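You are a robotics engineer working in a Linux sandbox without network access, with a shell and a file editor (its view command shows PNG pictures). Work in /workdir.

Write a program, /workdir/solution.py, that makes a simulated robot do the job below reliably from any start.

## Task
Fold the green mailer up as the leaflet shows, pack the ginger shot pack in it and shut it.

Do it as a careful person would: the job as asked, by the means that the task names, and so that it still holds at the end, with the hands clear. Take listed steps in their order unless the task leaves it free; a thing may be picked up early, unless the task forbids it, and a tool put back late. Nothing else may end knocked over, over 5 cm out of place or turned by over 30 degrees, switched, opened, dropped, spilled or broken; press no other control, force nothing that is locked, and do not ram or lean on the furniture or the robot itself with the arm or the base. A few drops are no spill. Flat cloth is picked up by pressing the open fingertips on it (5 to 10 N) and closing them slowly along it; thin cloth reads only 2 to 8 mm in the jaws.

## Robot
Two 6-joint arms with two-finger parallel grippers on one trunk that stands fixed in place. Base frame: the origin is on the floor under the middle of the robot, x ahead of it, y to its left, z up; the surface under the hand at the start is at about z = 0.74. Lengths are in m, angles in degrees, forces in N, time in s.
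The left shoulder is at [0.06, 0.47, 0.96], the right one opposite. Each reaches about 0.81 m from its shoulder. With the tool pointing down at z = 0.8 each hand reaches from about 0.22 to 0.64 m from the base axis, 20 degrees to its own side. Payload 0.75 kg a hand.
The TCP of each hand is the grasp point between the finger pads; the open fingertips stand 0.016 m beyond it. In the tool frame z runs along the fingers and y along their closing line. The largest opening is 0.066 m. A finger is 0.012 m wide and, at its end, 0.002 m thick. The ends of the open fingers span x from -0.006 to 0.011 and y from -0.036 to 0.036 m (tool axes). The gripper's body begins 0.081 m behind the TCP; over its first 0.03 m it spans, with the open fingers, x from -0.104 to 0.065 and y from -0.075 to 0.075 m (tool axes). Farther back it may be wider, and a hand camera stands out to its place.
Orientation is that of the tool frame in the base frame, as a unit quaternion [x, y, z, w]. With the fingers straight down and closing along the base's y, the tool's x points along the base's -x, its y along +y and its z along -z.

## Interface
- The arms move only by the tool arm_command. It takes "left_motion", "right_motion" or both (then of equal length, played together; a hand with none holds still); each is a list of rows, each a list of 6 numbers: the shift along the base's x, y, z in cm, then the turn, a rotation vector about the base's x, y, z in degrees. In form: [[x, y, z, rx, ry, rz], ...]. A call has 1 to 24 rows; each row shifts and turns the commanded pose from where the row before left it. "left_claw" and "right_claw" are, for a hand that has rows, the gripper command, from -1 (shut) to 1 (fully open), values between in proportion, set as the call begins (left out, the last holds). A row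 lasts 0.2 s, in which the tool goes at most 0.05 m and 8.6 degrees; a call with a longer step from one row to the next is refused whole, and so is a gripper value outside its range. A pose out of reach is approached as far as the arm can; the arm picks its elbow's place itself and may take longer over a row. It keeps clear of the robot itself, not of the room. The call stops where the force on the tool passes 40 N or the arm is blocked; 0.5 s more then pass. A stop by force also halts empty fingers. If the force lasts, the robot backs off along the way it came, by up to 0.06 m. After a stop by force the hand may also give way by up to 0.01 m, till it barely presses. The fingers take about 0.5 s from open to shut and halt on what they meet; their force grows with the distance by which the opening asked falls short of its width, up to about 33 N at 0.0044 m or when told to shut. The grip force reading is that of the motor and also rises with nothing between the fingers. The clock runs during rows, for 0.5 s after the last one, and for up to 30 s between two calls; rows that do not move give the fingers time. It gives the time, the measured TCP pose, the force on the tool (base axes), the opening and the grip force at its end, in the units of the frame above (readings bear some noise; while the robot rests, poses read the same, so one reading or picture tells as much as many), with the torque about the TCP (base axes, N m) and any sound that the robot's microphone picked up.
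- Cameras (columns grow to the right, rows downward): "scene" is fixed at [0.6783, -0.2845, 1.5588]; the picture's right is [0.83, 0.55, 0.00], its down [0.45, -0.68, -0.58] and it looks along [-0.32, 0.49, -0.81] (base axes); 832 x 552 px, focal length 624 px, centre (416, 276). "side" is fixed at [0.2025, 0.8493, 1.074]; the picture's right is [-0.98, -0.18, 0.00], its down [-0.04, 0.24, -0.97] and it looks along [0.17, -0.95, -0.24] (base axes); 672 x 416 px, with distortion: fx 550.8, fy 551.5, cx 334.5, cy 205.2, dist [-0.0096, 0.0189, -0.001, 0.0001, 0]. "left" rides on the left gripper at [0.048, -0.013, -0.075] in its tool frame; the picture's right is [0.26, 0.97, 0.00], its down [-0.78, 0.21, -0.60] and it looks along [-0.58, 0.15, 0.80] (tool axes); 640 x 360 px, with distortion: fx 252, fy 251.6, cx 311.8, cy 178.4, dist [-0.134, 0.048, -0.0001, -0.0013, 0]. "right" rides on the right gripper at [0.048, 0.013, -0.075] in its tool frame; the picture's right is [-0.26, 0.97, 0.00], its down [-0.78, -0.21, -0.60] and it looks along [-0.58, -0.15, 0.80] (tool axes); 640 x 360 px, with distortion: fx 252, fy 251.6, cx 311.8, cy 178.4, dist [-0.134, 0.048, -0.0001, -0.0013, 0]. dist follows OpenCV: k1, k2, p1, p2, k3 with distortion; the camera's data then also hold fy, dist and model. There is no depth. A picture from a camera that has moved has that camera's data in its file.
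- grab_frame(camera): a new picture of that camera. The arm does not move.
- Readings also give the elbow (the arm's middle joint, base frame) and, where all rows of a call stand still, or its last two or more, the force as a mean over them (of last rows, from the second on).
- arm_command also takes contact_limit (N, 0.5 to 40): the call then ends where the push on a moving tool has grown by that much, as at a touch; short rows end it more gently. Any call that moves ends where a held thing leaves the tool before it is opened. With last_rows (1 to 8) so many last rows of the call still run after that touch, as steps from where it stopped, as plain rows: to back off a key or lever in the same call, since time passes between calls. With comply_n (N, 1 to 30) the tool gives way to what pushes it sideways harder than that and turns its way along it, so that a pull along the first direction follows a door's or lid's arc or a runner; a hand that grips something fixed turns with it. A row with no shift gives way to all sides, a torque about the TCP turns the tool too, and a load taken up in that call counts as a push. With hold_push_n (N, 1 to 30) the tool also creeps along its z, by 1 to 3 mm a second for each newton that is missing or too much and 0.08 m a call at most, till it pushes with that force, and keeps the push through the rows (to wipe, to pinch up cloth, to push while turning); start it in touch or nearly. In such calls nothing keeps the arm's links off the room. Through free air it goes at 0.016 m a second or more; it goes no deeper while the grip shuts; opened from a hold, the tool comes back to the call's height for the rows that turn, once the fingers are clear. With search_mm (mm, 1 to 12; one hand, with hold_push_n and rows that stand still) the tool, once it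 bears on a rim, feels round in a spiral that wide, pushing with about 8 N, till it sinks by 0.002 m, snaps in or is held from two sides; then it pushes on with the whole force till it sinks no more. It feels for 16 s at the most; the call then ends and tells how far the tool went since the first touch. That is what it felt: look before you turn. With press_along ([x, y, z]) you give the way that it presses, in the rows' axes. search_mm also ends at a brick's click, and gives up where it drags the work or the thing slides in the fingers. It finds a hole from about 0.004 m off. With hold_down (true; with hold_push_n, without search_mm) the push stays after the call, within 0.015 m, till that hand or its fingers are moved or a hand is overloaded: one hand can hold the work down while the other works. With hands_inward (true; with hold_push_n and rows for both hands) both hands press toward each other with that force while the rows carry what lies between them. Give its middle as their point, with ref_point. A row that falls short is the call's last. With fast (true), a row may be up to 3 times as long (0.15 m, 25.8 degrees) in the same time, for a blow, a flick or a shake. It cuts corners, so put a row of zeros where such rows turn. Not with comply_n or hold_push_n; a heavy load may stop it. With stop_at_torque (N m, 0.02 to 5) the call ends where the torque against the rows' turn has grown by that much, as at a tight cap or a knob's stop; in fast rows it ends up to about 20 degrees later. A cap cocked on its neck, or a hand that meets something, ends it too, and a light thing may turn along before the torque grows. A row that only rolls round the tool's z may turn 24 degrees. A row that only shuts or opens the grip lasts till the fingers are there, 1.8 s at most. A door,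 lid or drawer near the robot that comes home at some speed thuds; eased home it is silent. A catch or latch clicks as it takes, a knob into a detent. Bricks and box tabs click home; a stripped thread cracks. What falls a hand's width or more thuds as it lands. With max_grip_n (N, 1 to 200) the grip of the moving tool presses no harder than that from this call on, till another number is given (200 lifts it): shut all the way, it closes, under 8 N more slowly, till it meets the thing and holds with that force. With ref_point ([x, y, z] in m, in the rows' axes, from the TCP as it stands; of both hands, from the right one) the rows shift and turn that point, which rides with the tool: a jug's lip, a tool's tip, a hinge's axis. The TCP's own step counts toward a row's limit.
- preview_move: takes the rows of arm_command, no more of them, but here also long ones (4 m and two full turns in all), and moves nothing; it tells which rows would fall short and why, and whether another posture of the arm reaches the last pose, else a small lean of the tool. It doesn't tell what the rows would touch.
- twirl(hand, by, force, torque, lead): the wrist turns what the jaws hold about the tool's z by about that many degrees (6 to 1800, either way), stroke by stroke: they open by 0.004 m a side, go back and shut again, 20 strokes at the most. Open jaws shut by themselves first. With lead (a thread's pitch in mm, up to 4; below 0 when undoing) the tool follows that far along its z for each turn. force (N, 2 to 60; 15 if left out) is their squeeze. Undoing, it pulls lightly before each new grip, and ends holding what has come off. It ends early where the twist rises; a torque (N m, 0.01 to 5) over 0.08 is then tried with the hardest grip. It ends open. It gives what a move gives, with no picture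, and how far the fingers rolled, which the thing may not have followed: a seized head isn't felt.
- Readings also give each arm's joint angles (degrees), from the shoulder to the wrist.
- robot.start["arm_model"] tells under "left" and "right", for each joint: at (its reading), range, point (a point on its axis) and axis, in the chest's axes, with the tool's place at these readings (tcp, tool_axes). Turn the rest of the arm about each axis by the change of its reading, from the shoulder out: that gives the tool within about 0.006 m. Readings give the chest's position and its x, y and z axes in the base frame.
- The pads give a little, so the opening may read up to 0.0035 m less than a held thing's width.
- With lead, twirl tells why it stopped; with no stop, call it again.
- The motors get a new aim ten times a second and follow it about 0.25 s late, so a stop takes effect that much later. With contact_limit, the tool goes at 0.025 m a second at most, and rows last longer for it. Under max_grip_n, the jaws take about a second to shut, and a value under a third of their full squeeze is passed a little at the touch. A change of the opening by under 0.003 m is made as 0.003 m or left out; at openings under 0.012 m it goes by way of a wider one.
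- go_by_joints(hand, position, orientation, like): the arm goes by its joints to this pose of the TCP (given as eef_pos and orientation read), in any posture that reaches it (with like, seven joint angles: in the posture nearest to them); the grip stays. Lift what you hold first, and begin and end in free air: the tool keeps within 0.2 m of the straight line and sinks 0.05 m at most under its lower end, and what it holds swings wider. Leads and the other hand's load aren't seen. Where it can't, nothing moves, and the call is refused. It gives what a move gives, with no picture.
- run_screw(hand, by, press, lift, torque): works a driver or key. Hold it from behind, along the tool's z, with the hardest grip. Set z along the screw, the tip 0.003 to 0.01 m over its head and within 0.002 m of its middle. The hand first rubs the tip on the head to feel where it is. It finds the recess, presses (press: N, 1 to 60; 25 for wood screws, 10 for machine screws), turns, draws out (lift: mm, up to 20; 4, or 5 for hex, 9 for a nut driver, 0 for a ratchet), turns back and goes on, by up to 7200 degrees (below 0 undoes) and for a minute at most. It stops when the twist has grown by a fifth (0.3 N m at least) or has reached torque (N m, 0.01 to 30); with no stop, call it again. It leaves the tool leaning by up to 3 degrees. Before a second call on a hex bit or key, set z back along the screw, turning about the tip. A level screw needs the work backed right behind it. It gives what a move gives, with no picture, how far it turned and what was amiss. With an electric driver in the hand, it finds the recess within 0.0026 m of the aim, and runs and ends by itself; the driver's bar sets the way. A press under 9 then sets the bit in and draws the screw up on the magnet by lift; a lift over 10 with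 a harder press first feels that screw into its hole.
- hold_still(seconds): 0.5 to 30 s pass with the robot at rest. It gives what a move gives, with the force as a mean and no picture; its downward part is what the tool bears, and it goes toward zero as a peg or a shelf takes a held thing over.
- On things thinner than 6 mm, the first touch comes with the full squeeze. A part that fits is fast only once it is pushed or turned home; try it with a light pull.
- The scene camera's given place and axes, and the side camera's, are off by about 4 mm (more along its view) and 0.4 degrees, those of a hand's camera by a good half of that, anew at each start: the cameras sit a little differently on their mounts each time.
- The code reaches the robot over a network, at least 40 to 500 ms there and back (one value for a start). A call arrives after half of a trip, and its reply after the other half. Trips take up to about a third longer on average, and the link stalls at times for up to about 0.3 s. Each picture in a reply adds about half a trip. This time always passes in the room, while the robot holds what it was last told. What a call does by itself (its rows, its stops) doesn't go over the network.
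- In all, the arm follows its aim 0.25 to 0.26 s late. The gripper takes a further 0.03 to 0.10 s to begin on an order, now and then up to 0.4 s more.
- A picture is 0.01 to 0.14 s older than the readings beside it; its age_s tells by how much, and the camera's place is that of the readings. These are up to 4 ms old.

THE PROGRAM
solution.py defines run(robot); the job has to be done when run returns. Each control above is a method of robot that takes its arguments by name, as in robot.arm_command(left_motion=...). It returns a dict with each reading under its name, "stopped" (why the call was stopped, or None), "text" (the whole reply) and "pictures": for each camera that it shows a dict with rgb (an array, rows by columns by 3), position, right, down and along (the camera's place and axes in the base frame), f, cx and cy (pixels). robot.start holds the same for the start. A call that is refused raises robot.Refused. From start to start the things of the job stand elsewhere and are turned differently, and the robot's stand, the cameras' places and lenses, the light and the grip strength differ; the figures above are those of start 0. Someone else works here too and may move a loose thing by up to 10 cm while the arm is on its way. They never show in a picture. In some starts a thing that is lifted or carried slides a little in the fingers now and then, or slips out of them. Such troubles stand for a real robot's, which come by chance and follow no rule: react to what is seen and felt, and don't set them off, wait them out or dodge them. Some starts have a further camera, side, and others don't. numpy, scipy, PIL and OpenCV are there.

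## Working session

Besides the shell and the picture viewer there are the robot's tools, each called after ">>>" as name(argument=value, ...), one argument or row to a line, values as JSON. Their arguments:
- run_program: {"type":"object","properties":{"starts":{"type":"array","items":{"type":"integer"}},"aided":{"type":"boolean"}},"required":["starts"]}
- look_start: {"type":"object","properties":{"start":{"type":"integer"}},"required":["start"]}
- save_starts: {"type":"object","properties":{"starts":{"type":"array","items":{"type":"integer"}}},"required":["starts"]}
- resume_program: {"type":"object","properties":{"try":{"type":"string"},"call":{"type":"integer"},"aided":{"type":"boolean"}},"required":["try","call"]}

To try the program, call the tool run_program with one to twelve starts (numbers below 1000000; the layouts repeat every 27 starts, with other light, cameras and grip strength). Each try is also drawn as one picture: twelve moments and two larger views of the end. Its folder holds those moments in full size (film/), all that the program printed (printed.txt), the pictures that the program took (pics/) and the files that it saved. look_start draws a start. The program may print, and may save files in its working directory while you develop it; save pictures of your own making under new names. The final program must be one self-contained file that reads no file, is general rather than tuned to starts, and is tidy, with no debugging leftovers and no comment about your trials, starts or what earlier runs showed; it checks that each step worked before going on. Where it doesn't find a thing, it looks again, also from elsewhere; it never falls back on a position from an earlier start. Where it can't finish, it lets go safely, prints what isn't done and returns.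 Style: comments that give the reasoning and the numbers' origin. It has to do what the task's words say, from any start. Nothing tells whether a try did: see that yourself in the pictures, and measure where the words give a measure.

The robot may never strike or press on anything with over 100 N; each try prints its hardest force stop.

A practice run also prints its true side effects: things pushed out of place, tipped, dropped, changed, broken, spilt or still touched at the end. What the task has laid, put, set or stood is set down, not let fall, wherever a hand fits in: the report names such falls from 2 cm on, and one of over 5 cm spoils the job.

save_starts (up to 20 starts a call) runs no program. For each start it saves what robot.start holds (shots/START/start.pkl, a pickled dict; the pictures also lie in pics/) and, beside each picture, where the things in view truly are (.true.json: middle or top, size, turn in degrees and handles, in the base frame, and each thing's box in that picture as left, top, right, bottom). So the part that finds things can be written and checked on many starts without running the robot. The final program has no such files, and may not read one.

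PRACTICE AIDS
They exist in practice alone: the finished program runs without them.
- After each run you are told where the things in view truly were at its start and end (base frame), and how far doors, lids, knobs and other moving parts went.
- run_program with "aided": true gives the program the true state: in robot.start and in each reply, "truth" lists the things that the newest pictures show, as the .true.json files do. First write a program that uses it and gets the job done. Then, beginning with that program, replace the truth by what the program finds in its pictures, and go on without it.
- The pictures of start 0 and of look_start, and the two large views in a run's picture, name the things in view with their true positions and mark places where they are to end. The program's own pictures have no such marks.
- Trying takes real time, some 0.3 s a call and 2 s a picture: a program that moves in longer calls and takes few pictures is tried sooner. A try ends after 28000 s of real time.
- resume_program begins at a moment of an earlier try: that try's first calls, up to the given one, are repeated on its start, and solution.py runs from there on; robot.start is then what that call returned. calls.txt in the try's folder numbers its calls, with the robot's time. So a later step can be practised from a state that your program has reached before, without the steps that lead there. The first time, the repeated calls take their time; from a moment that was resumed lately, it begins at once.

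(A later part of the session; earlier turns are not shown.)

```bash
cd /workdir; ls tools runs | head -100; wc -l tools/*.py; cat tools/lib.py
```

```text
runs:
003_start0
004_start26
005_start16
005_start26
006_start26
007_start26
008_start26
009_start26
010_start26
011_start26
012_start26
013_start26
014_start26
015_start26
016_start26
017_start26
018_start26
019_start26
020_start26
021_start26
022_start26
023_start26
024_start26
025_start26
026_start26
027_start26
028_start26
029_start26
030_start26
031_start26
032_start26
033_start26

tools:
__pycache__
cal_an.py
cal_an2.py
chk.sh
common.py
crop.py
dev.py
drive.py
dry.py
flatfit.py
fr_an.py
j_an.py
k_an.py
kin.py
last.sh
layouts.py
lg.sh
lib.py
model.py
montage.py
search.py
seq.py
shape.py
sol.sh
   29 tools/cal_an.py
   28 tools/cal_an2.py
   26 tools/common.py
   18 tools/crop.py
   54 tools/dev.py
  125 tools/drive.py
    7 tools/dry.py
   47 tools/flatfit.py
   30 tools/fr_an.py
   25 tools/j_an.py
   14 tools/k_an.py
   29 tools/kin.py
   18 tools/layouts.py
  186 tools/lib.py
   41 tools/model.py
   16 tools/montage.py
   65 tools/search.py
  132 tools/seq.py
   29 tools/shape.py
  919 total
import numpy as np, pickle, cv2
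from model import true_angles, frames, polys, PANELS
from common import flat_pose
np.set_printoptions(precision=1,suppress=True,linewidth=200)
A=np.array;norm=np.linalg.norm;rad=np.radians;deg=np.degrees
L,R_='left','right';SIDE={L:1,R_:-1};OTHER={L:R_,R_:L};LET={L:'L',R_:'R'}
def expm(v): return cv2.Rodrigues(np.asarray(v,float))[0]
def logm(R):
    v=A([R[2,1]-R[1,2],R[0,2]-R[2,0],R[1,0]-R[0,1]])/2;s=norm(v);c=(np.trace(R)-1)/2
    return v*np.arctan2(s,c)/max(s,1e-12) if c>-.99 else cv2.Rodrigues(R)[0][:,0]
def quat(q): q=A(q,float);return expm(q[:3]/max(norm(q[:3]),1e-12)*2*np.arctan2(norm(q[:3]),q[3]))
def yaw(d): return expm([0,0,rad(d)])
def unit(d): return A([np.cos(rad(d)),np.sin(rad(d)),0])
DOWN=np.diag([-1.,1,-1]);PIV=A([350,0,800.]);J=[0,1,3,4,5,6];UP=A([0,0,1.]);MIR=np.diag([1.,-1,1])
def ori(tx,ty,xaz=180): return expm(rad([-ty,tx,0]))@yaw(xaz-180)@DOWN
def ori2(az,lean,xaz=None): return ori(*(unit(az)[:2]*lean),az if xaz is None else xaz)
CAL={26:{'left':([-0.94,0.12,-0.39,4.33,-1.57,-1.13],[-0.47,-2.43,-0.99],[-0.24,0.19,0.01],[-4.65,4.71,2.39],[-0.52,-0.32,0.32]),
'right':([0.72,0.03,-0.38,-2.08,0.13,-1.09],[0.36,0.12,0.29],[-0.28,-0.04,-0.01],[-1.79,-0.46,-2.],[-0.42,-0.23,-0.05])}}
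STIFF=A([160,290,290,90,140,40.])*1000;GEAR=A([.2,.65,.25,.2,.2,.2])
class Far(Exception): pass
class Arm:
    def __init__(s,start,h,cal):
        m=start['arm_model'][h];c=A(start['chest position']);X=A(start['chest axes']).T;s.h=h
        s.q0=rad(A(m['at'])[J]);s.pt=(A(m['point'])[J]@X.T+c)*1000;s.ax=A(m['axis'])[J]@X.T;s.ax/=norm(s.ax,axis=1)[:,None]
        s.p0=(X@m['tcp']+c)*1000;u,_,v=np.linalg.svd(X@A(m['tool_axes']).T);s.R0=u@v;s.lim=rad(A(m['range'])[J])
        s.dq=rad(cal[0]);s.bt=A(cal[3],float);s.B=expm(rad(cal[4]));s.read(start)
        s.x=np.r_[np.zeros(6),rad([0,.2,.1,.9,.6,.6]),rad([.12,.27,.2,.12,.2,.2]),np.zeros(6)]
        s.P=np.diag(np.r_[np.zeros(6),rad([.001,.05,.15,.5,.5,.5]),rad([.03,.15,.1,.05,.08,.08]),rad([.05]*6)]**2)
        s.side=np.zeros(6);s.rebase()
    def fk(s,q,full=False):
        R=np.eye(3);t=np.zeros(3);P=[];X=[]
        for i in range(6):
            if full: P.append(R@s.pt[i]+t);X.append(R@s.ax[i])
            Ri=expm(s.ax[i]*(q[i]-s.q0[i]));t=R@(s.pt[i]-Ri@s.pt[i])+t;R=R@Ri
        p=R@s.p0+t;R=R@s.R0
        if not full: return p,R
        P=A(P);X=A(X);return p,R,np.vstack([np.cross(X,p-P).T,X.T]),P
    def ik(s,p,R,q):
        w=A([1,1,1,300,300,300.])
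        for _ in range(30):
            a,B,Jm,_=s.fk(q,True);e=np.r_[p-a,logm(R@B.T)]*w
            if np.abs(e).max()<.01: break
            M=Jm*w[:,None];d=np.linalg.solve(M.T@M+10*np.eye(6),M.T@e);q=q+d*min(1,.4/np.abs(d).max())
        return q
    def rebase(s):
        s.cmd=s.fk(s.q);s.goal=s.q.copy();s.side[:]=0;s.force=np.zeros(3)
        p,R,T,_=s.fk(s.q,True);T[3:]=R.T@T[3:]
        s.x[:6]=-T@(s.x[6:12]*s.grav(s.q)+s.x[18:])
        s.P[:6]=0;s.P[:,:6]=0;s.P[:6,:6]=T@np.diag(s.band(s.q)**2)@T.T+np.diag([3**2]*3+[.01**2]*3)
    def read(s,r):
        q=rad(A(r[s.h+'_joint angles'])[J]);a,B,Jm,_=s.fk(q,True);w=A([10]*3+[1e3]*3)
        e=np.r_[A(r[s.h+'_eef_pos'])*1000-a,logm(quat(r[s.h+'_orientation'])@B.T)]*w;M=Jm*w[:,None]
        s.q=q+np.linalg.solve(M.T@M+np.eye(6)*1500**2,M.T@e)
        s.F=A(r.get(s.h+'_mean force',r[s.h+'_contact_force']));s.width=r[s.h+'_width']*1000
    def grav(s,q):
        p,R,Jm,P=s.fk(q,True);ax=Jm[3:].T
        m=A([0,.8,.35,.4,.15,.65]);X=A([P[0],*(P[1:5]+P[2:])/2,p+R@[-10,0,-110]])
        M=np.cumsum((m[:,None]*X)[::-1],0)[::-1]-np.cumsum(m[::-1])[::-1,None]*P
        return -.0098*(M[:,1]*ax[:,0]-M[:,0]*ax[:,1])
    def true(s,q=None):
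        p,R=s.fk((s.q if q is None else q)+s.dq);return s.B@(p-PIV)+PIV+s.bt,s.B@R
    def solve(s,p,R,q): return s.ik(s.B.T@(p-s.bt-PIV)+PIV,s.B.T@R,q+s.dq)-s.dq
    def band(s,q,push=0): return s.x[12:18]+GEAR*np.abs(s.grav(q)*1000/STIFF-push)
    def aim(s,q,side):
        push=s.fk(q,True)[2][:3].T@s.force/STIFF
        p,R=s.fk(q-s.x[6:12]*s.grav(q)-s.x[18:]+side*s.band(q,push)+push)
        return p-s.x[:3],R@expm(-s.x[3:6])
    def learn(s,moved):
        p,R,Jm,_=s.fk(s.goal,True);T=np.eye(6);T[3:,3:]=R
        H=np.hstack([np.linalg.solve(Jm,T),np.diag(s.grav(s.goal)),-np.diag(s.side),np.eye(6)])
        s.P[18:,18:]+=np.eye(6)*(rad(.03)**2+min(moved,.6)*rad(.25)**2)
        N=np.diag((rad(.05)+s.band(s.goal)*(.06+(1-np.abs(s.side))*2))**2)
        K=s.P@H.T@np.linalg.inv(H@s.P@H.T+N);s.x=s.x+K@(s.q-s.goal);s.P=s.P-K@H@s.P
def boxpts(lo,hi,n=12):
    g=np.meshgrid(*[np.linspace(a,b,max(2,int((b-a)/n)+1)) for a,b in zip(lo,hi)]);return np.stack(g,-1).reshape(-1,3)
BODY=np.vstack([boxpts([-40,-77,-100],[30,77,-68]),boxpts([30,-25,-92],[63,25,-72]),boxpts([-115,-25,-140],[-40,25,-95]),boxpts([-35,-35,-230],[35,35,-100],20),boxpts([-31,-30,-68],[31,30,-50])])
def fingers(w): return A([[x,sg*(w/2+y),16-d] for d in(35,45,55,65) for sg in(1,-1) for x in np.linspace(-1.5-.44*d,7.5+.34*d,5) for y in(0,min(2.5+.44*d,24)/2,min(2.5+.44*d,24))])
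TIP=A([3,0,16.])
def corners(w=0,which=0):
    ys={0:(-w/2-2.5,w/2+2.5),1:(w/2,w/2+2.5),-1:(-w/2-2.5,-w/2)}[which];return A([[x,y,16] for x in(-1.5,7.5) for y in ys])
class Bot:
    def __init__(s,robot,st,state=None,dry=False):
        s.r=robot;s.last=robot.start;s.log=open('log.txt','w');s.rec=[];s.n=0;s.dry=dry;s.ang={}
        if state: s.n,s.arm,s.c,s.th,s.ang=state
        else:
            s.arm={h:Arm(robot.start,h,CAL[st][h]) for h in(L,R_)};s.relocate()
    def p(s,*a): print(*a,file=s.log,flush=True)
    def mark(s,name):
        pickle.dump((s.n,s.arm,s.c,s.th,s.ang),open(f'state_{name}.pkl','wb'));s.p('MARK',name,'call',s.n)
    def relocate(s):
        if s.dry and hasattr(s,"c"): return
        T={t['name']:t for t in s.last['truth']};m=T['green mailer'];s.c=A([*m['centre'][:2],.74])*1000
        a=[];b=[];F=frames({**s.ang,**true_angles(s.last['truth'])})
        s.th=m['yaw']+90
    def W(s,p,R): B=yaw(s.th);return s.c+B@p,B@R
    def Bx(s,p,R): B=yaw(s.th);return B.T@(p-s.c),B.T@R
    def wp(s,h,tip,R,off=TIP,F=(0,0,0),mirror=True):
        """waypoint: the tool's point off at tip; written for the left hand"""
        tip=A(tip,float);off=A(off,float);F=A(F,float)
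        if h==R_ and mirror: tip,R,off,F=MIR@tip,MIR@R@MIR,MIR@off,MIR@F
        return (*s.W(tip-R@off,R),yaw(s.th)@F)
    def where(s,h,off=TIP,goal=False):
        p,R=s.Bx(*s.arm[h].true(s.arm[h].goal if goal else None))
        if h==R_: p,R=MIR@p,MIR@R@MIR
        return p+R@off
    def go(s,tg,step=15,astep=5,**k):
        tg={h:(v if isinstance(v,list) else [v]) for h,v in tg.items()}
        cur={h:(*s.arm[h].true(s.arm[h].goal),s.arm[h].force) for h in tg};Q={h:[] for h in tg}
        for i in range(len(next(iter(tg.values())))):
            d={h:(tg[h][i][0]-cur[h][0],logm(tg[h][i][1]@cur[h][1].T),tg[h][i][2]-cur[h][2]) for h in tg}
            n=max(1,*[int(np.ceil(max(norm(a)/step,deg(norm(b))/astep,norm(f)/4))) for a,b,f in d.values()])
            for h in tg:
                a=s.arm[h]
                for t in np.arange(1,n+1)/n:
                    p=cur[h][0]+d[h][0]*t;q=a.solve(p,expm(d[h][1]*t)@cur[h][1],Q[h][-1][0] if Q[h] else a.goal)
                    if (q<a.lim[:,0]+.04).any() or (q>a.lim[:,1]-.04).any() or norm(a.true(q)[0]-p)>1: raise Far(f'{h} {i} {deg(q)} {p}')
                    Q[h].append((q,cur[h][2]+d[h][2]*t))
                cur[h]=tg[h][i]
        return s.play(Q,**k)
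    def goq(s,tg,**k):
        q1={h:s.arm[h].solve(*tg[h][:2],s.arm[h].solve(tg[h][0],DOWN,s.arm[h].q0)) for h in tg}
        n=int(max(deg(np.abs(q1[h]-s.arm[h].goal))@[1,1.5,1,.7,.7,.7] for h in tg)/7)+1
        return s.play({h:[(q,np.zeros(3)) for q in np.linspace(s.arm[h].goal,q1[h],n+1)[1:]] for h in tg},**k)
    def clearance(s,Q):
        from scipy.spatial import cKDTree
        N=len(next(iter(Q.values())));out=dict(table=999,hands=999,reach=0,wrist=999);card={L:(999,''),R_:(999,'')};a0=getattr(s,'ang0',s.ang);s.ang0=dict(s.ang)
        for i in [*range(0,N,2),N-1]:
            pts=[];nm=[];t=(i+1)/N
            for k,P in polys({k:v*t+a0.get(k,0)*(1-t) for k,v in s.ang.items()}).items():
                e=np.vstack([np.linspace(a,b,int(norm(a-b)/6)+2) for a,b in zip(P,np.roll(P,-1,0))]);pts+=[P.mean(0)+(e-P.mean(0))*t for t in(1,.8,.6,.4,.2)];nm+=[k]*5*len(e)
            tree=cKDTree(np.vstack(pts)@yaw(s.th).T+s.c);P={}
            for h,a in s.arm.items():
                q=Q[h][i][0] if h in Q else a.goal;p,R=a.true(q);P[h]=np.vstack([BODY,fingers(a.width)])@R.T+p
                d,j=tree.query(P[h]);m=d.argmin();card[h]=min(card[h],(d[m],nm[j[m]]+('*' if m>=len(BODY) else '')))
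                if h in Q:
                    X=a.fk(q,True)[3];out['reach']=max(out['reach'],norm(X[4]-X[1]));out['table']=min(out['table'],P[h][:len(BODY),2].min()-740);out['wrist']=min(out['wrist'],abs(deg(q[4])))
                    low=P[h][P[h][:,2]<840];out['minx']=min(out.get('minx',999),low[:,0].min() if len(low) else 999)
            out['hands']=min(out['hands'],cKDTree(P[L]).query(P[R_])[0].min())
        return ' '.join(f'{k} {v:.0f}' for k,v in out.items())+' '+' '.join(f'{h[0]}:{v[1]} {v[0]:.0f}' for h,v in card.items())
    def play(s,Q,still=1,free=True,claw={},tag=None,**k):
        N=len(next(iter(Q.values())));q0={h:s.arm[h].goal for h in Q};size=int(np.ceil((N+still)/np.ceil((N+still)/24)))
        if s.dry:
            for h,v in claw.items(): s.arm[h].width=33*(v+1)
            s.p(tag,*[h[0] for h in Q],N,s.clearance(Q),*[' '.join(f'{v:.0f}' for v in deg(Q[h][-1][0])[3:]) for h in Q])
            for h in Q: a=s.arm[h];a.goal,a.force=Q[h][-1];a.q=a.goal
            return s.last
        Q={h:Q[h]+[Q[h][-1]]*still for h in Q}
        for i in range(0,N+still,size):
            args={}
            for h in Q:
                a=s.arm[h];rows=[]
                for q,a.force in Q[h][i:i+size]:
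                    a.side=np.clip(a.side+(q-a.goal)/rad(.12),-1,1);a.goal=q
                    p,R=a.aim(q,a.side);rows.append([*((p-a.cmd[0])/10),*deg(logm(R@a.cmd[1].T))]);a.cmd=(p,R)
                args[h+'_motion']=A(rows).round(5).tolist()
                if h in claw: args[h+'_claw']=claw[h]
            s.last=r=s.r.arm_command(**args,**k);s.n+=1
            for a in s.arm.values(): a.read(r)
            s.rec.append(dict(kind='move',n=s.n,args=args,goal={h:a.goal for h,a in s.arm.items()},read={a:b for a,b in r.items() if a!='pictures'}))
            for key,v in r.items():
                if any(w in key for w in('sound','reach','heard','clear','held')): s.p('  NOTE',s.n,key,v)
            if r['stopped']:
                s.p('STOP',s.n,r['stopped'])
                for h in Q: s.arm[h].rebase()
                return r
        for h in Q:
            if still and (free is True or free==h) and not s.arm[h].force.any(): s.arm[h].learn(np.abs(s.arm[h].goal-q0[h]).max())
        if tag is not None and not getattr(s,'quiet',0): s.show(list(Q),tag)
        return r
    def shot(s,*cams):
        for cam in cams:
            if s.dry: return
            r=s.r.grab_frame(camera=cam);s.n+=1;p=r['pictures'][cam];s.last['truth']=r.get('truth')
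            s.rec.append(dict(kind='pic',n=s.n,cam=cam,pic=p,truth=r.get('truth'),read={a:b for a,b in s.last.items() if a not in('pictures','truth')}))
        return p
    def wait(s,t):
        if not s.dry: s.last=s.r.hold_still(seconds=t);s.n+=1
    def show(s,hs,tag=''):
        T={t['name']:t for t in s.last['truth']};m=T.get('green mailer');f=lambda v:','.join(f'{x:.1f}' for x in v);g=lambda v:','.join(f'{x:.0f}' for x in v)
        an=true_angles(s.last['truth']);s.seen=getattr(s,'seen',{});ch={k:v for k,v in an.items() if abs(v-s.seen.get(k,0))>1.5};s.seen.update(ch)
        s.p(s.n,tag,*[f'{h[0]}({g(s.where(h))}) e({f(s.where(h)-s.where(h,goal=True))}) F({g(s.arm[h].F)})' for h in hs],'|',m and f"{g(yaw(s.th).T@(A(m['centre'])*1000-s.c))} {m['yaw']+90-s.th:.0f} {m['tilt']}",' '.join(f'{k}={v:.0f}' for k,v in ch.items()))
    def save(s): pickle.dump(s.rec,open('rec.pkl','wb'))
class Fake:
    def __init__(s,st):
        import common
        s.start=common.start(st);s.start['truth']=list(common.truth(st).values())
```

```bash
cd /workdir; cat tools/seq.py
```

```text
from lib import *
def support(R,d,C):
    """the tip's corner that leads in the direction d"""
    v=C@R.T@d;return C[v>v.max()-.3].mean(0)
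def hold(b,h,X,Y,R=None,force=12):
    R=ori2(125,32) if R is None else R;low=support(R,-UP,corners())
    b.go({h:b.wp(h,[X,Y,70],R,low)},step=30,claw={h:-1},tag='over')
    b.go({h:b.wp(h,[X,Y,20],R,low)});b.go({h:b.wp(h,[X,Y,7],R,low)},step=6)
    b.go({h:b.wp(h,[X,Y,3],R,low,F=(0,0,-force))},step=3,tag='hold')
def unhold(b,h,back=(0,0,70),R2=None):
    p,R=b.arm[h].true(b.arm[h].goal);v=yaw(b.th)@(A(back)*[1,SIDE[h],1])
    R2=R if R2 is None else b.wp(h,[0,0,0],R2)[1]
    b.go({h:[(p+[0,0,10],R,np.zeros(3)),(p+v,R2,np.zeros(3))]},tag='unhold')
def swing(pivot,out,a,flat):
    """where a point of a flat panel goes as it turns up by a about the hinge through pivot; out points from the hinge to the panel"""
    M=expm(np.cross(out,UP)*rad(a));return pivot+M@(A(flat,float)-pivot),M

def truth(b,k,guess):
    if b.dry: b.ang[k]=guess
    else: b.ang.update(true_angles(b.last['truth']))
    return b.ang.get(k,guess)
def shift(b,h,v,tag=None,**k):
    p,R=b.arm[h].true(b.arm[h].goal);b.go({h:(p+yaw(b.th)@(A(v)*[1,SIDE[h],1]),R,np.zeros(3))},tag=tag,**k)
def give(b,h,F):
    """how far the free tip would move under the push F"""
    a=b.arm[h];Jm=a.fk(a.goal,True)[2][:3];M=yaw(b.th)@np.diag([1,SIDE[h],1]);return M.T@Jm@(Jm.T@M@F/STIFF)
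def catch(b,h,e,d,R,N):
    """set the pad of the open finger against the edge point e, down on the table"""
    C=corners(66,1 if R[:,1]@d<0 else -1);lead=support(R,d,C);lift=(R@lead)[2]-(C@R.T)[:,2].min();e=A(e,float)+UP*lift
    b.go({h:b.wp(h,e-d*22+UP*45,R,lead)},step=30,claw={h:1})
    b.go({h:b.wp(h,e-d*20+UP*15,R,lead)})
    b.go({h:b.wp(h,e-d*14+UP*5,R,lead)},step=5)
    b.go({h:b.wp(h,e-d*9,R,lead,F=-UP*6)},step=4,tag='near')
    b.go({h:[b.wp(h,e,R,lead,F=d*3-UP*6),b.wp(h,e,R,lead,F=d*N-UP*6)]},step=3,tag='edge')
    b.p(f'  stall {(b.where(h,lead)-e)@d:.1f} z {(b.where(h,lead)-e)[2]:.1f} free {give(b,h,d*N)@d:.1f}')
    if not b.dry: e=e+d*np.clip((b.where(h,lead)-e)@d,-3,1)
    return e,lead
def tool(az,lean,xaz): return ori2(az,lean,xaz)
def lerp(a,table):
    T=A(table,float);return [np.interp(a,T[:,0],c) for c in T.T[1:]]
def lean_on(b,h,F):
    p,R=b.arm[h].true(b.arm[h].goal);b.go({h:(p,R,yaw(b.th)@(A(F,float)*[1,SIDE[h],1]))},free=False)
class Fold:
    """a panel's edge point e that turns about the hinge through piv; T: the force that bends it there"""
    def __init__(s,b,h,name,piv,out,e,d,T): s.b,s.h,s.name,s.piv,s.out,s.e,s.d,s.T=b,h,name,A([*piv,1.4]),unit(out),A([*e,0.]),unit(d),T
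    def lift(s,R,top,N,turn=.55):
        b,h=s.b,s.h;e,lead=catch(b,h,s.e,s.d,R,N);ax=np.cross(s.out,UP)
        def at(a,k=1,gap=0):
            p,M=swing(s.piv,s.out,a,e+s.out*gap);return b.wp(h,p,expm(ax*rad(a*turn))@R,lead,F=M@(s.d*N+UP*s.T*min(1,a/15))*k)
        b.ang[s.name]=top;b.go({h:[at(a) for a in np.linspace(0,top,9)[1:]]},step=8,tag='lifted')
        b.ang[s.name]=top/3;b.go({h:[at(top*t,0,k) for t,k in((.9,2),(.6,6),(.3,10))]},tag='down')
    def at(s,a,R,w,k=0,gap=0,depth=15,side=0):
        hor=-s.out*np.sin(rad(max(a,60)))-UP*np.cos(rad(max(a,60)))*-1*(a>90)
        lead=support(R,hor,corners(w,(1 if R[:,1]@s.d<0 else -1) if w else 0));p,M=swing(s.piv,s.out,a,s.e+s.out*gap+np.cross(UP,s.out)*side)
        face=deg(np.arccos(-R[:,2]@s.out))+(0 if w else 21);psi=rad(max(a,face));p=p-depth*(s.out*np.cos(psi)+UP*np.sin(psi))
        p[2]=max(p[2],1+(R@lead)[2]-(corners(w)@R.T)[:,2].min())
        return s.b.wp(s.h,p,R,lead,F=M@(UP+s.d*np.tan(rad(np.clip(face-a,0,50))))*s.T*k)
    def push(s,table,w,stops):
        """table: angle, lean x, lean y, xaz, depth, side"""
        b,h=s.b,s.h;a0=stops[0]
        def at(a,k=0,gap=0): tx,ty,xaz,depth,side=lerp(a,table);return s.at(a,ori(tx,ty,xaz),w,k,gap,depth,side)
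        p,R,_=at(a0,gap=12);s.last=at
        b.go({h:(p+UP*30,R,_)},step=30,claw={h:w/33-1});b.go({h:at(a0,gap=12)},step=8,tag='low');b.go({h:[at(a0),at(a0,.6)]},step=4,tag='edge',free=False)
        s.run(stops,1)
    def run(s,stops,k=0,gap=0,step=10):
        b,h=s.b,s.h
        for a0,a1 in zip(stops,stops[1:]):
            b.ang[s.name]=a1;b.go({h:[s.last(a,k,gap) for a in np.linspace(a0,a1,int(abs(a1-a0)/8)+2)[1:]]},step=step,tag=a1,free=False)
def drag(b,c,th,X=0,Y=120,force=13,R=ori2(115,18,115)):
    b.relocate();low=support(R,-UP,corners());both=lambda z,F=0:{h:b.wp(h,[X,Y,z],R,low,F=(0,0,-F)) for h in SIDE}
    b.go(both(70),step=30,claw={L:-1,R_:-1},tag='over');b.go(both(20));b.go(both(7),step=6);b.go(both(3,force),step=3,tag='press')
    c0,t0=b.c.copy(),b.th;c=A([*c,740.]);n=int(max(norm(c-c0)/10,abs(th-t0)/3))+1;P={h:[] for h in SIDE}
    for t in np.arange(1,n+1)/n:
        b.c,b.th=c0+(c-c0)*t,t0+(th-t0)*t
        for h,(p,Rw,F) in both(3,force).items():
            v=p-(P[h][-1][0] if P[h] else b.arm[h].true(b.arm[h].goal)[0]);P[h].append((p,Rw,F+v/max(norm(v),2)*force*.35))
    b.go(P,tag='dragged');b.go({h:[both(13)[h],both(70)[h]] for h in SIDE},tag='up')
    if not b.dry: b.relocate()
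def front_wall(b):
    h=R_;o=L;b.go({h:b.wp(h,[-90,60,80],ori(-8,12,270))},step=30,claw={h:1})
    hold(b,o,27,-8,ori(27,24,225),force=22);b.relocate();lean_on(b,o,(-6,0,-22))
    f=Fold(b,h,'front',(-52.5,0),180,(-100.3,30),0,4)
    f.lift(ori(-8,12,270),38,N=13,turn=0);lean_on(b,o,(-3,0,-20))
    f.push([(20,-20,14,270,7,0),(45,-20,14,270,8,0),(80,-18,16,270,12,0),(110,-18,18,270,10,0),(150,-18,20,270,9,0)],26,[truth(b,'front',10),45,100,143])
    b.wait(8);f.run([143,100],step=15);f.run([100,80],gap=4);b.ang['front']=85;shift(b,h,(-5,20,45),'off');unhold(b,o,(100,120,70));b.mark('a')
def straddle(b,h,X,Y,R,force=15):
    low=support(R,-UP,corners(66))
    b.go({h:b.wp(h,[X,Y,80],R,low)},step=30,claw={h:1},tag='over')
    b.go({h:b.wp(h,[X,Y,20],R,low)});b.go({h:b.wp(h,[X,Y,7],R,low)},step=6)
    b.go({h:b.wp(h,[X,Y,3],R,low,F=(0,0,-force))},step=3,tag='hold')
def back_wall(b):
    h=L;o=R_;b.go({h:b.wp(h,[150,170,150],ori(0,10,110))},step=30,claw={h:1})
    straddle(b,o,-22,15,ori(4,16,270));b.relocate()
    f=Fold(b,h,'back',(52.5,0),0,(189,93),195,1.8)
    f.lift(ori(0,18,118),30,N=5)
    f.push([(45,0,18,118,17,0),(90,5,18,92,17,0)],66,[truth(b,'back',5),30,60,88])
    f.run([88,60],gap=2);f.run([60,40],gap=12);b.ang['back']=37;shift(b,h,(0,60,10),'off')
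    unhold(b,o,(0,10,80));b.mark('b')
def back_wall2(b):
    h=L;o=R_;b.go({o:b.wp(o,[-30,165,90],ori(0,15,200))},step=25)
    hold(b,o,-10,165,ori2(90,25,110),force=18);b.relocate();f=Fold(b,h,'back',(52.5,0),0,(244,40),180,1.2)
    f.push([(40,12,18,150,17,0),(70,24,14,170,17,0),(95,28,12,180,20,-25),(126,16,12,180,25,-35),(131,16,12,180,95,-35),(136,16,12,180,152,-30),(170,8,12,180,152,-30)],0,[truth(b,'back',37),70,95,126,131,136,152])
    b.wait(8)
    f.run([152,136],step=15)
    b.ang['back']=84;b.go({h:[b.wp(h,[50,15,40],ori(28,10,180)),b.wp(h,[75,25,50],ori(32,10,180)),b.wp(h,[115,60,70],ori(28,15,180)),b.wp(h,[90,190,110],ori(10,15,180))]},tag='away')
    unhold(b,o,(0,0,60));b.mark('c')
def carry(b,h,c,th,Y=25,R=ori(0,12,270)):
    b.relocate();at=lambda z,X=-53.5:b.wp(h,[X,Y,z],R)
    b.go({h:at(80,-58)},step=30,claw={h:.2},tag='over');b.go({h:at(16,-56)},tag='low');b.go({h:at(16)},claw={h:-1},tag='pinch',free=False)
    c0,t0=b.c.copy(),b.th;c=A([*c,740.]);n=int(max(norm(c-c0)/12,abs(th-t0)/4))+1;P=[]
    for t in np.arange(1,n+1)/n: b.c,b.th=c0+(c-c0)*t,t0+(th-t0)*t;P.append(at(16))
    b.go({h:P},tag='carried');b.go({h:at(16,-55)},claw={h:.2},still=3);b.go({h:at(80,-58)},tag='up');b.relocate()
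def ear(b,h,fb,table,stops,wait=5):
    """fb: -1 the front ear, 1 the back ear; table: angle, lean x, lean y, xaz, r, z"""
    name=('fear' if fb<0 else 'bear')+LET[h];wall=truth(b,'front' if fb<0 else 'back',83)
    def at(g,gap=0,F=0):
        *o,r,z=lerp(g,table);R=ori(*o);u=unit(90+fb*g);n=unit(90+fb*(g+90));piv=A([(52.5+z/np.tan(rad(wall)))*fb,85,0])
        C=np.vstack([corners(),[[x,y,16-d] for d in range(2,44,2) for x in(-1.5-.44*d,7.5+.34*d) for y in(-2.5-.44*d,2.5+.44*d)]]);V=(C-TIP)@R.T
        V=V[(V[:,2]+z<np.interp(V@u+r,[24,47.6],[45,29]))&(V@u+r<50)];return b.wp(h,piv+u*r-n*(1.5+(V@n).max()+gap)+UP*z,R,F=n*F)
    g0=min(truth(b,name,stops[0]),stops[0]);p,Rw,F=at(g0,9);b.go({h:(p+UP*45+yaw(b.th)@[0,20*SIDE[h],0],Rw,F)},step=30,claw={h:-1},tag='over');b.go({h:at(g0,9)},tag='low')
    for g1 in stops[1:]:
        b.ang[name]=g1;b.go({h:[at(g,F=1.5) for g in np.linspace(g0,g1,6)[1:]]},step=8,tag=g1,free=False);g0=g1
    if wait: b.wait(wait)
    rest=g1*.55;b.ang[name]=rest
    b.go({h:[at(g,k) for g,k in zip(np.linspace(g1,rest,5)[1:],(0,0,0,4))]},tag='back');shift(b,h,(-10 if wait else 0,20,45),'off')
def ears(b,h):
    o=OTHER[h];b.go({h:b.wp(h,[-10,175,80],ori(0,15,90)),o:b.wp(o,[-10,160,80],ori(-5,20,165))},step=25)
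    hold(b,o,-12,120,ori(-8,26,170),force=20);b.relocate()
    b.go({h:b.wp(h,[60,175,70],ori(0,35,90))},step=25)
    ear(b,h,1,[(0,0,35,90,41,13),(50,0,35,90,41,18)],[0,50],wait=0);b.go({h:[b.wp(h,[0,180,80],ori(0,5,60)),b.wp(h,[0,160,80],ori(-22,3,10))]},step=25)
    ear(b,h,1,[(25,-29,12,0,40,15),(80,-22,4,0,37,20),(150,-22,4,0,37,20)],[22,60,110,148])
    ear(b,h,-1,[(0,-20,4,20,40,10),(50,-16,14,20,42,11),(70,-10,20,20,42,12),(98,-10,20,20,31,14),(150,-12,12,15,35,17)],[0,50,70,85,100,148]);b.go({h:b.wp(h,[-20,170,80],ori(0,10,120))},step=25);unhold(b,o,(0,20,70));b.mark('d'+LET[h])
```

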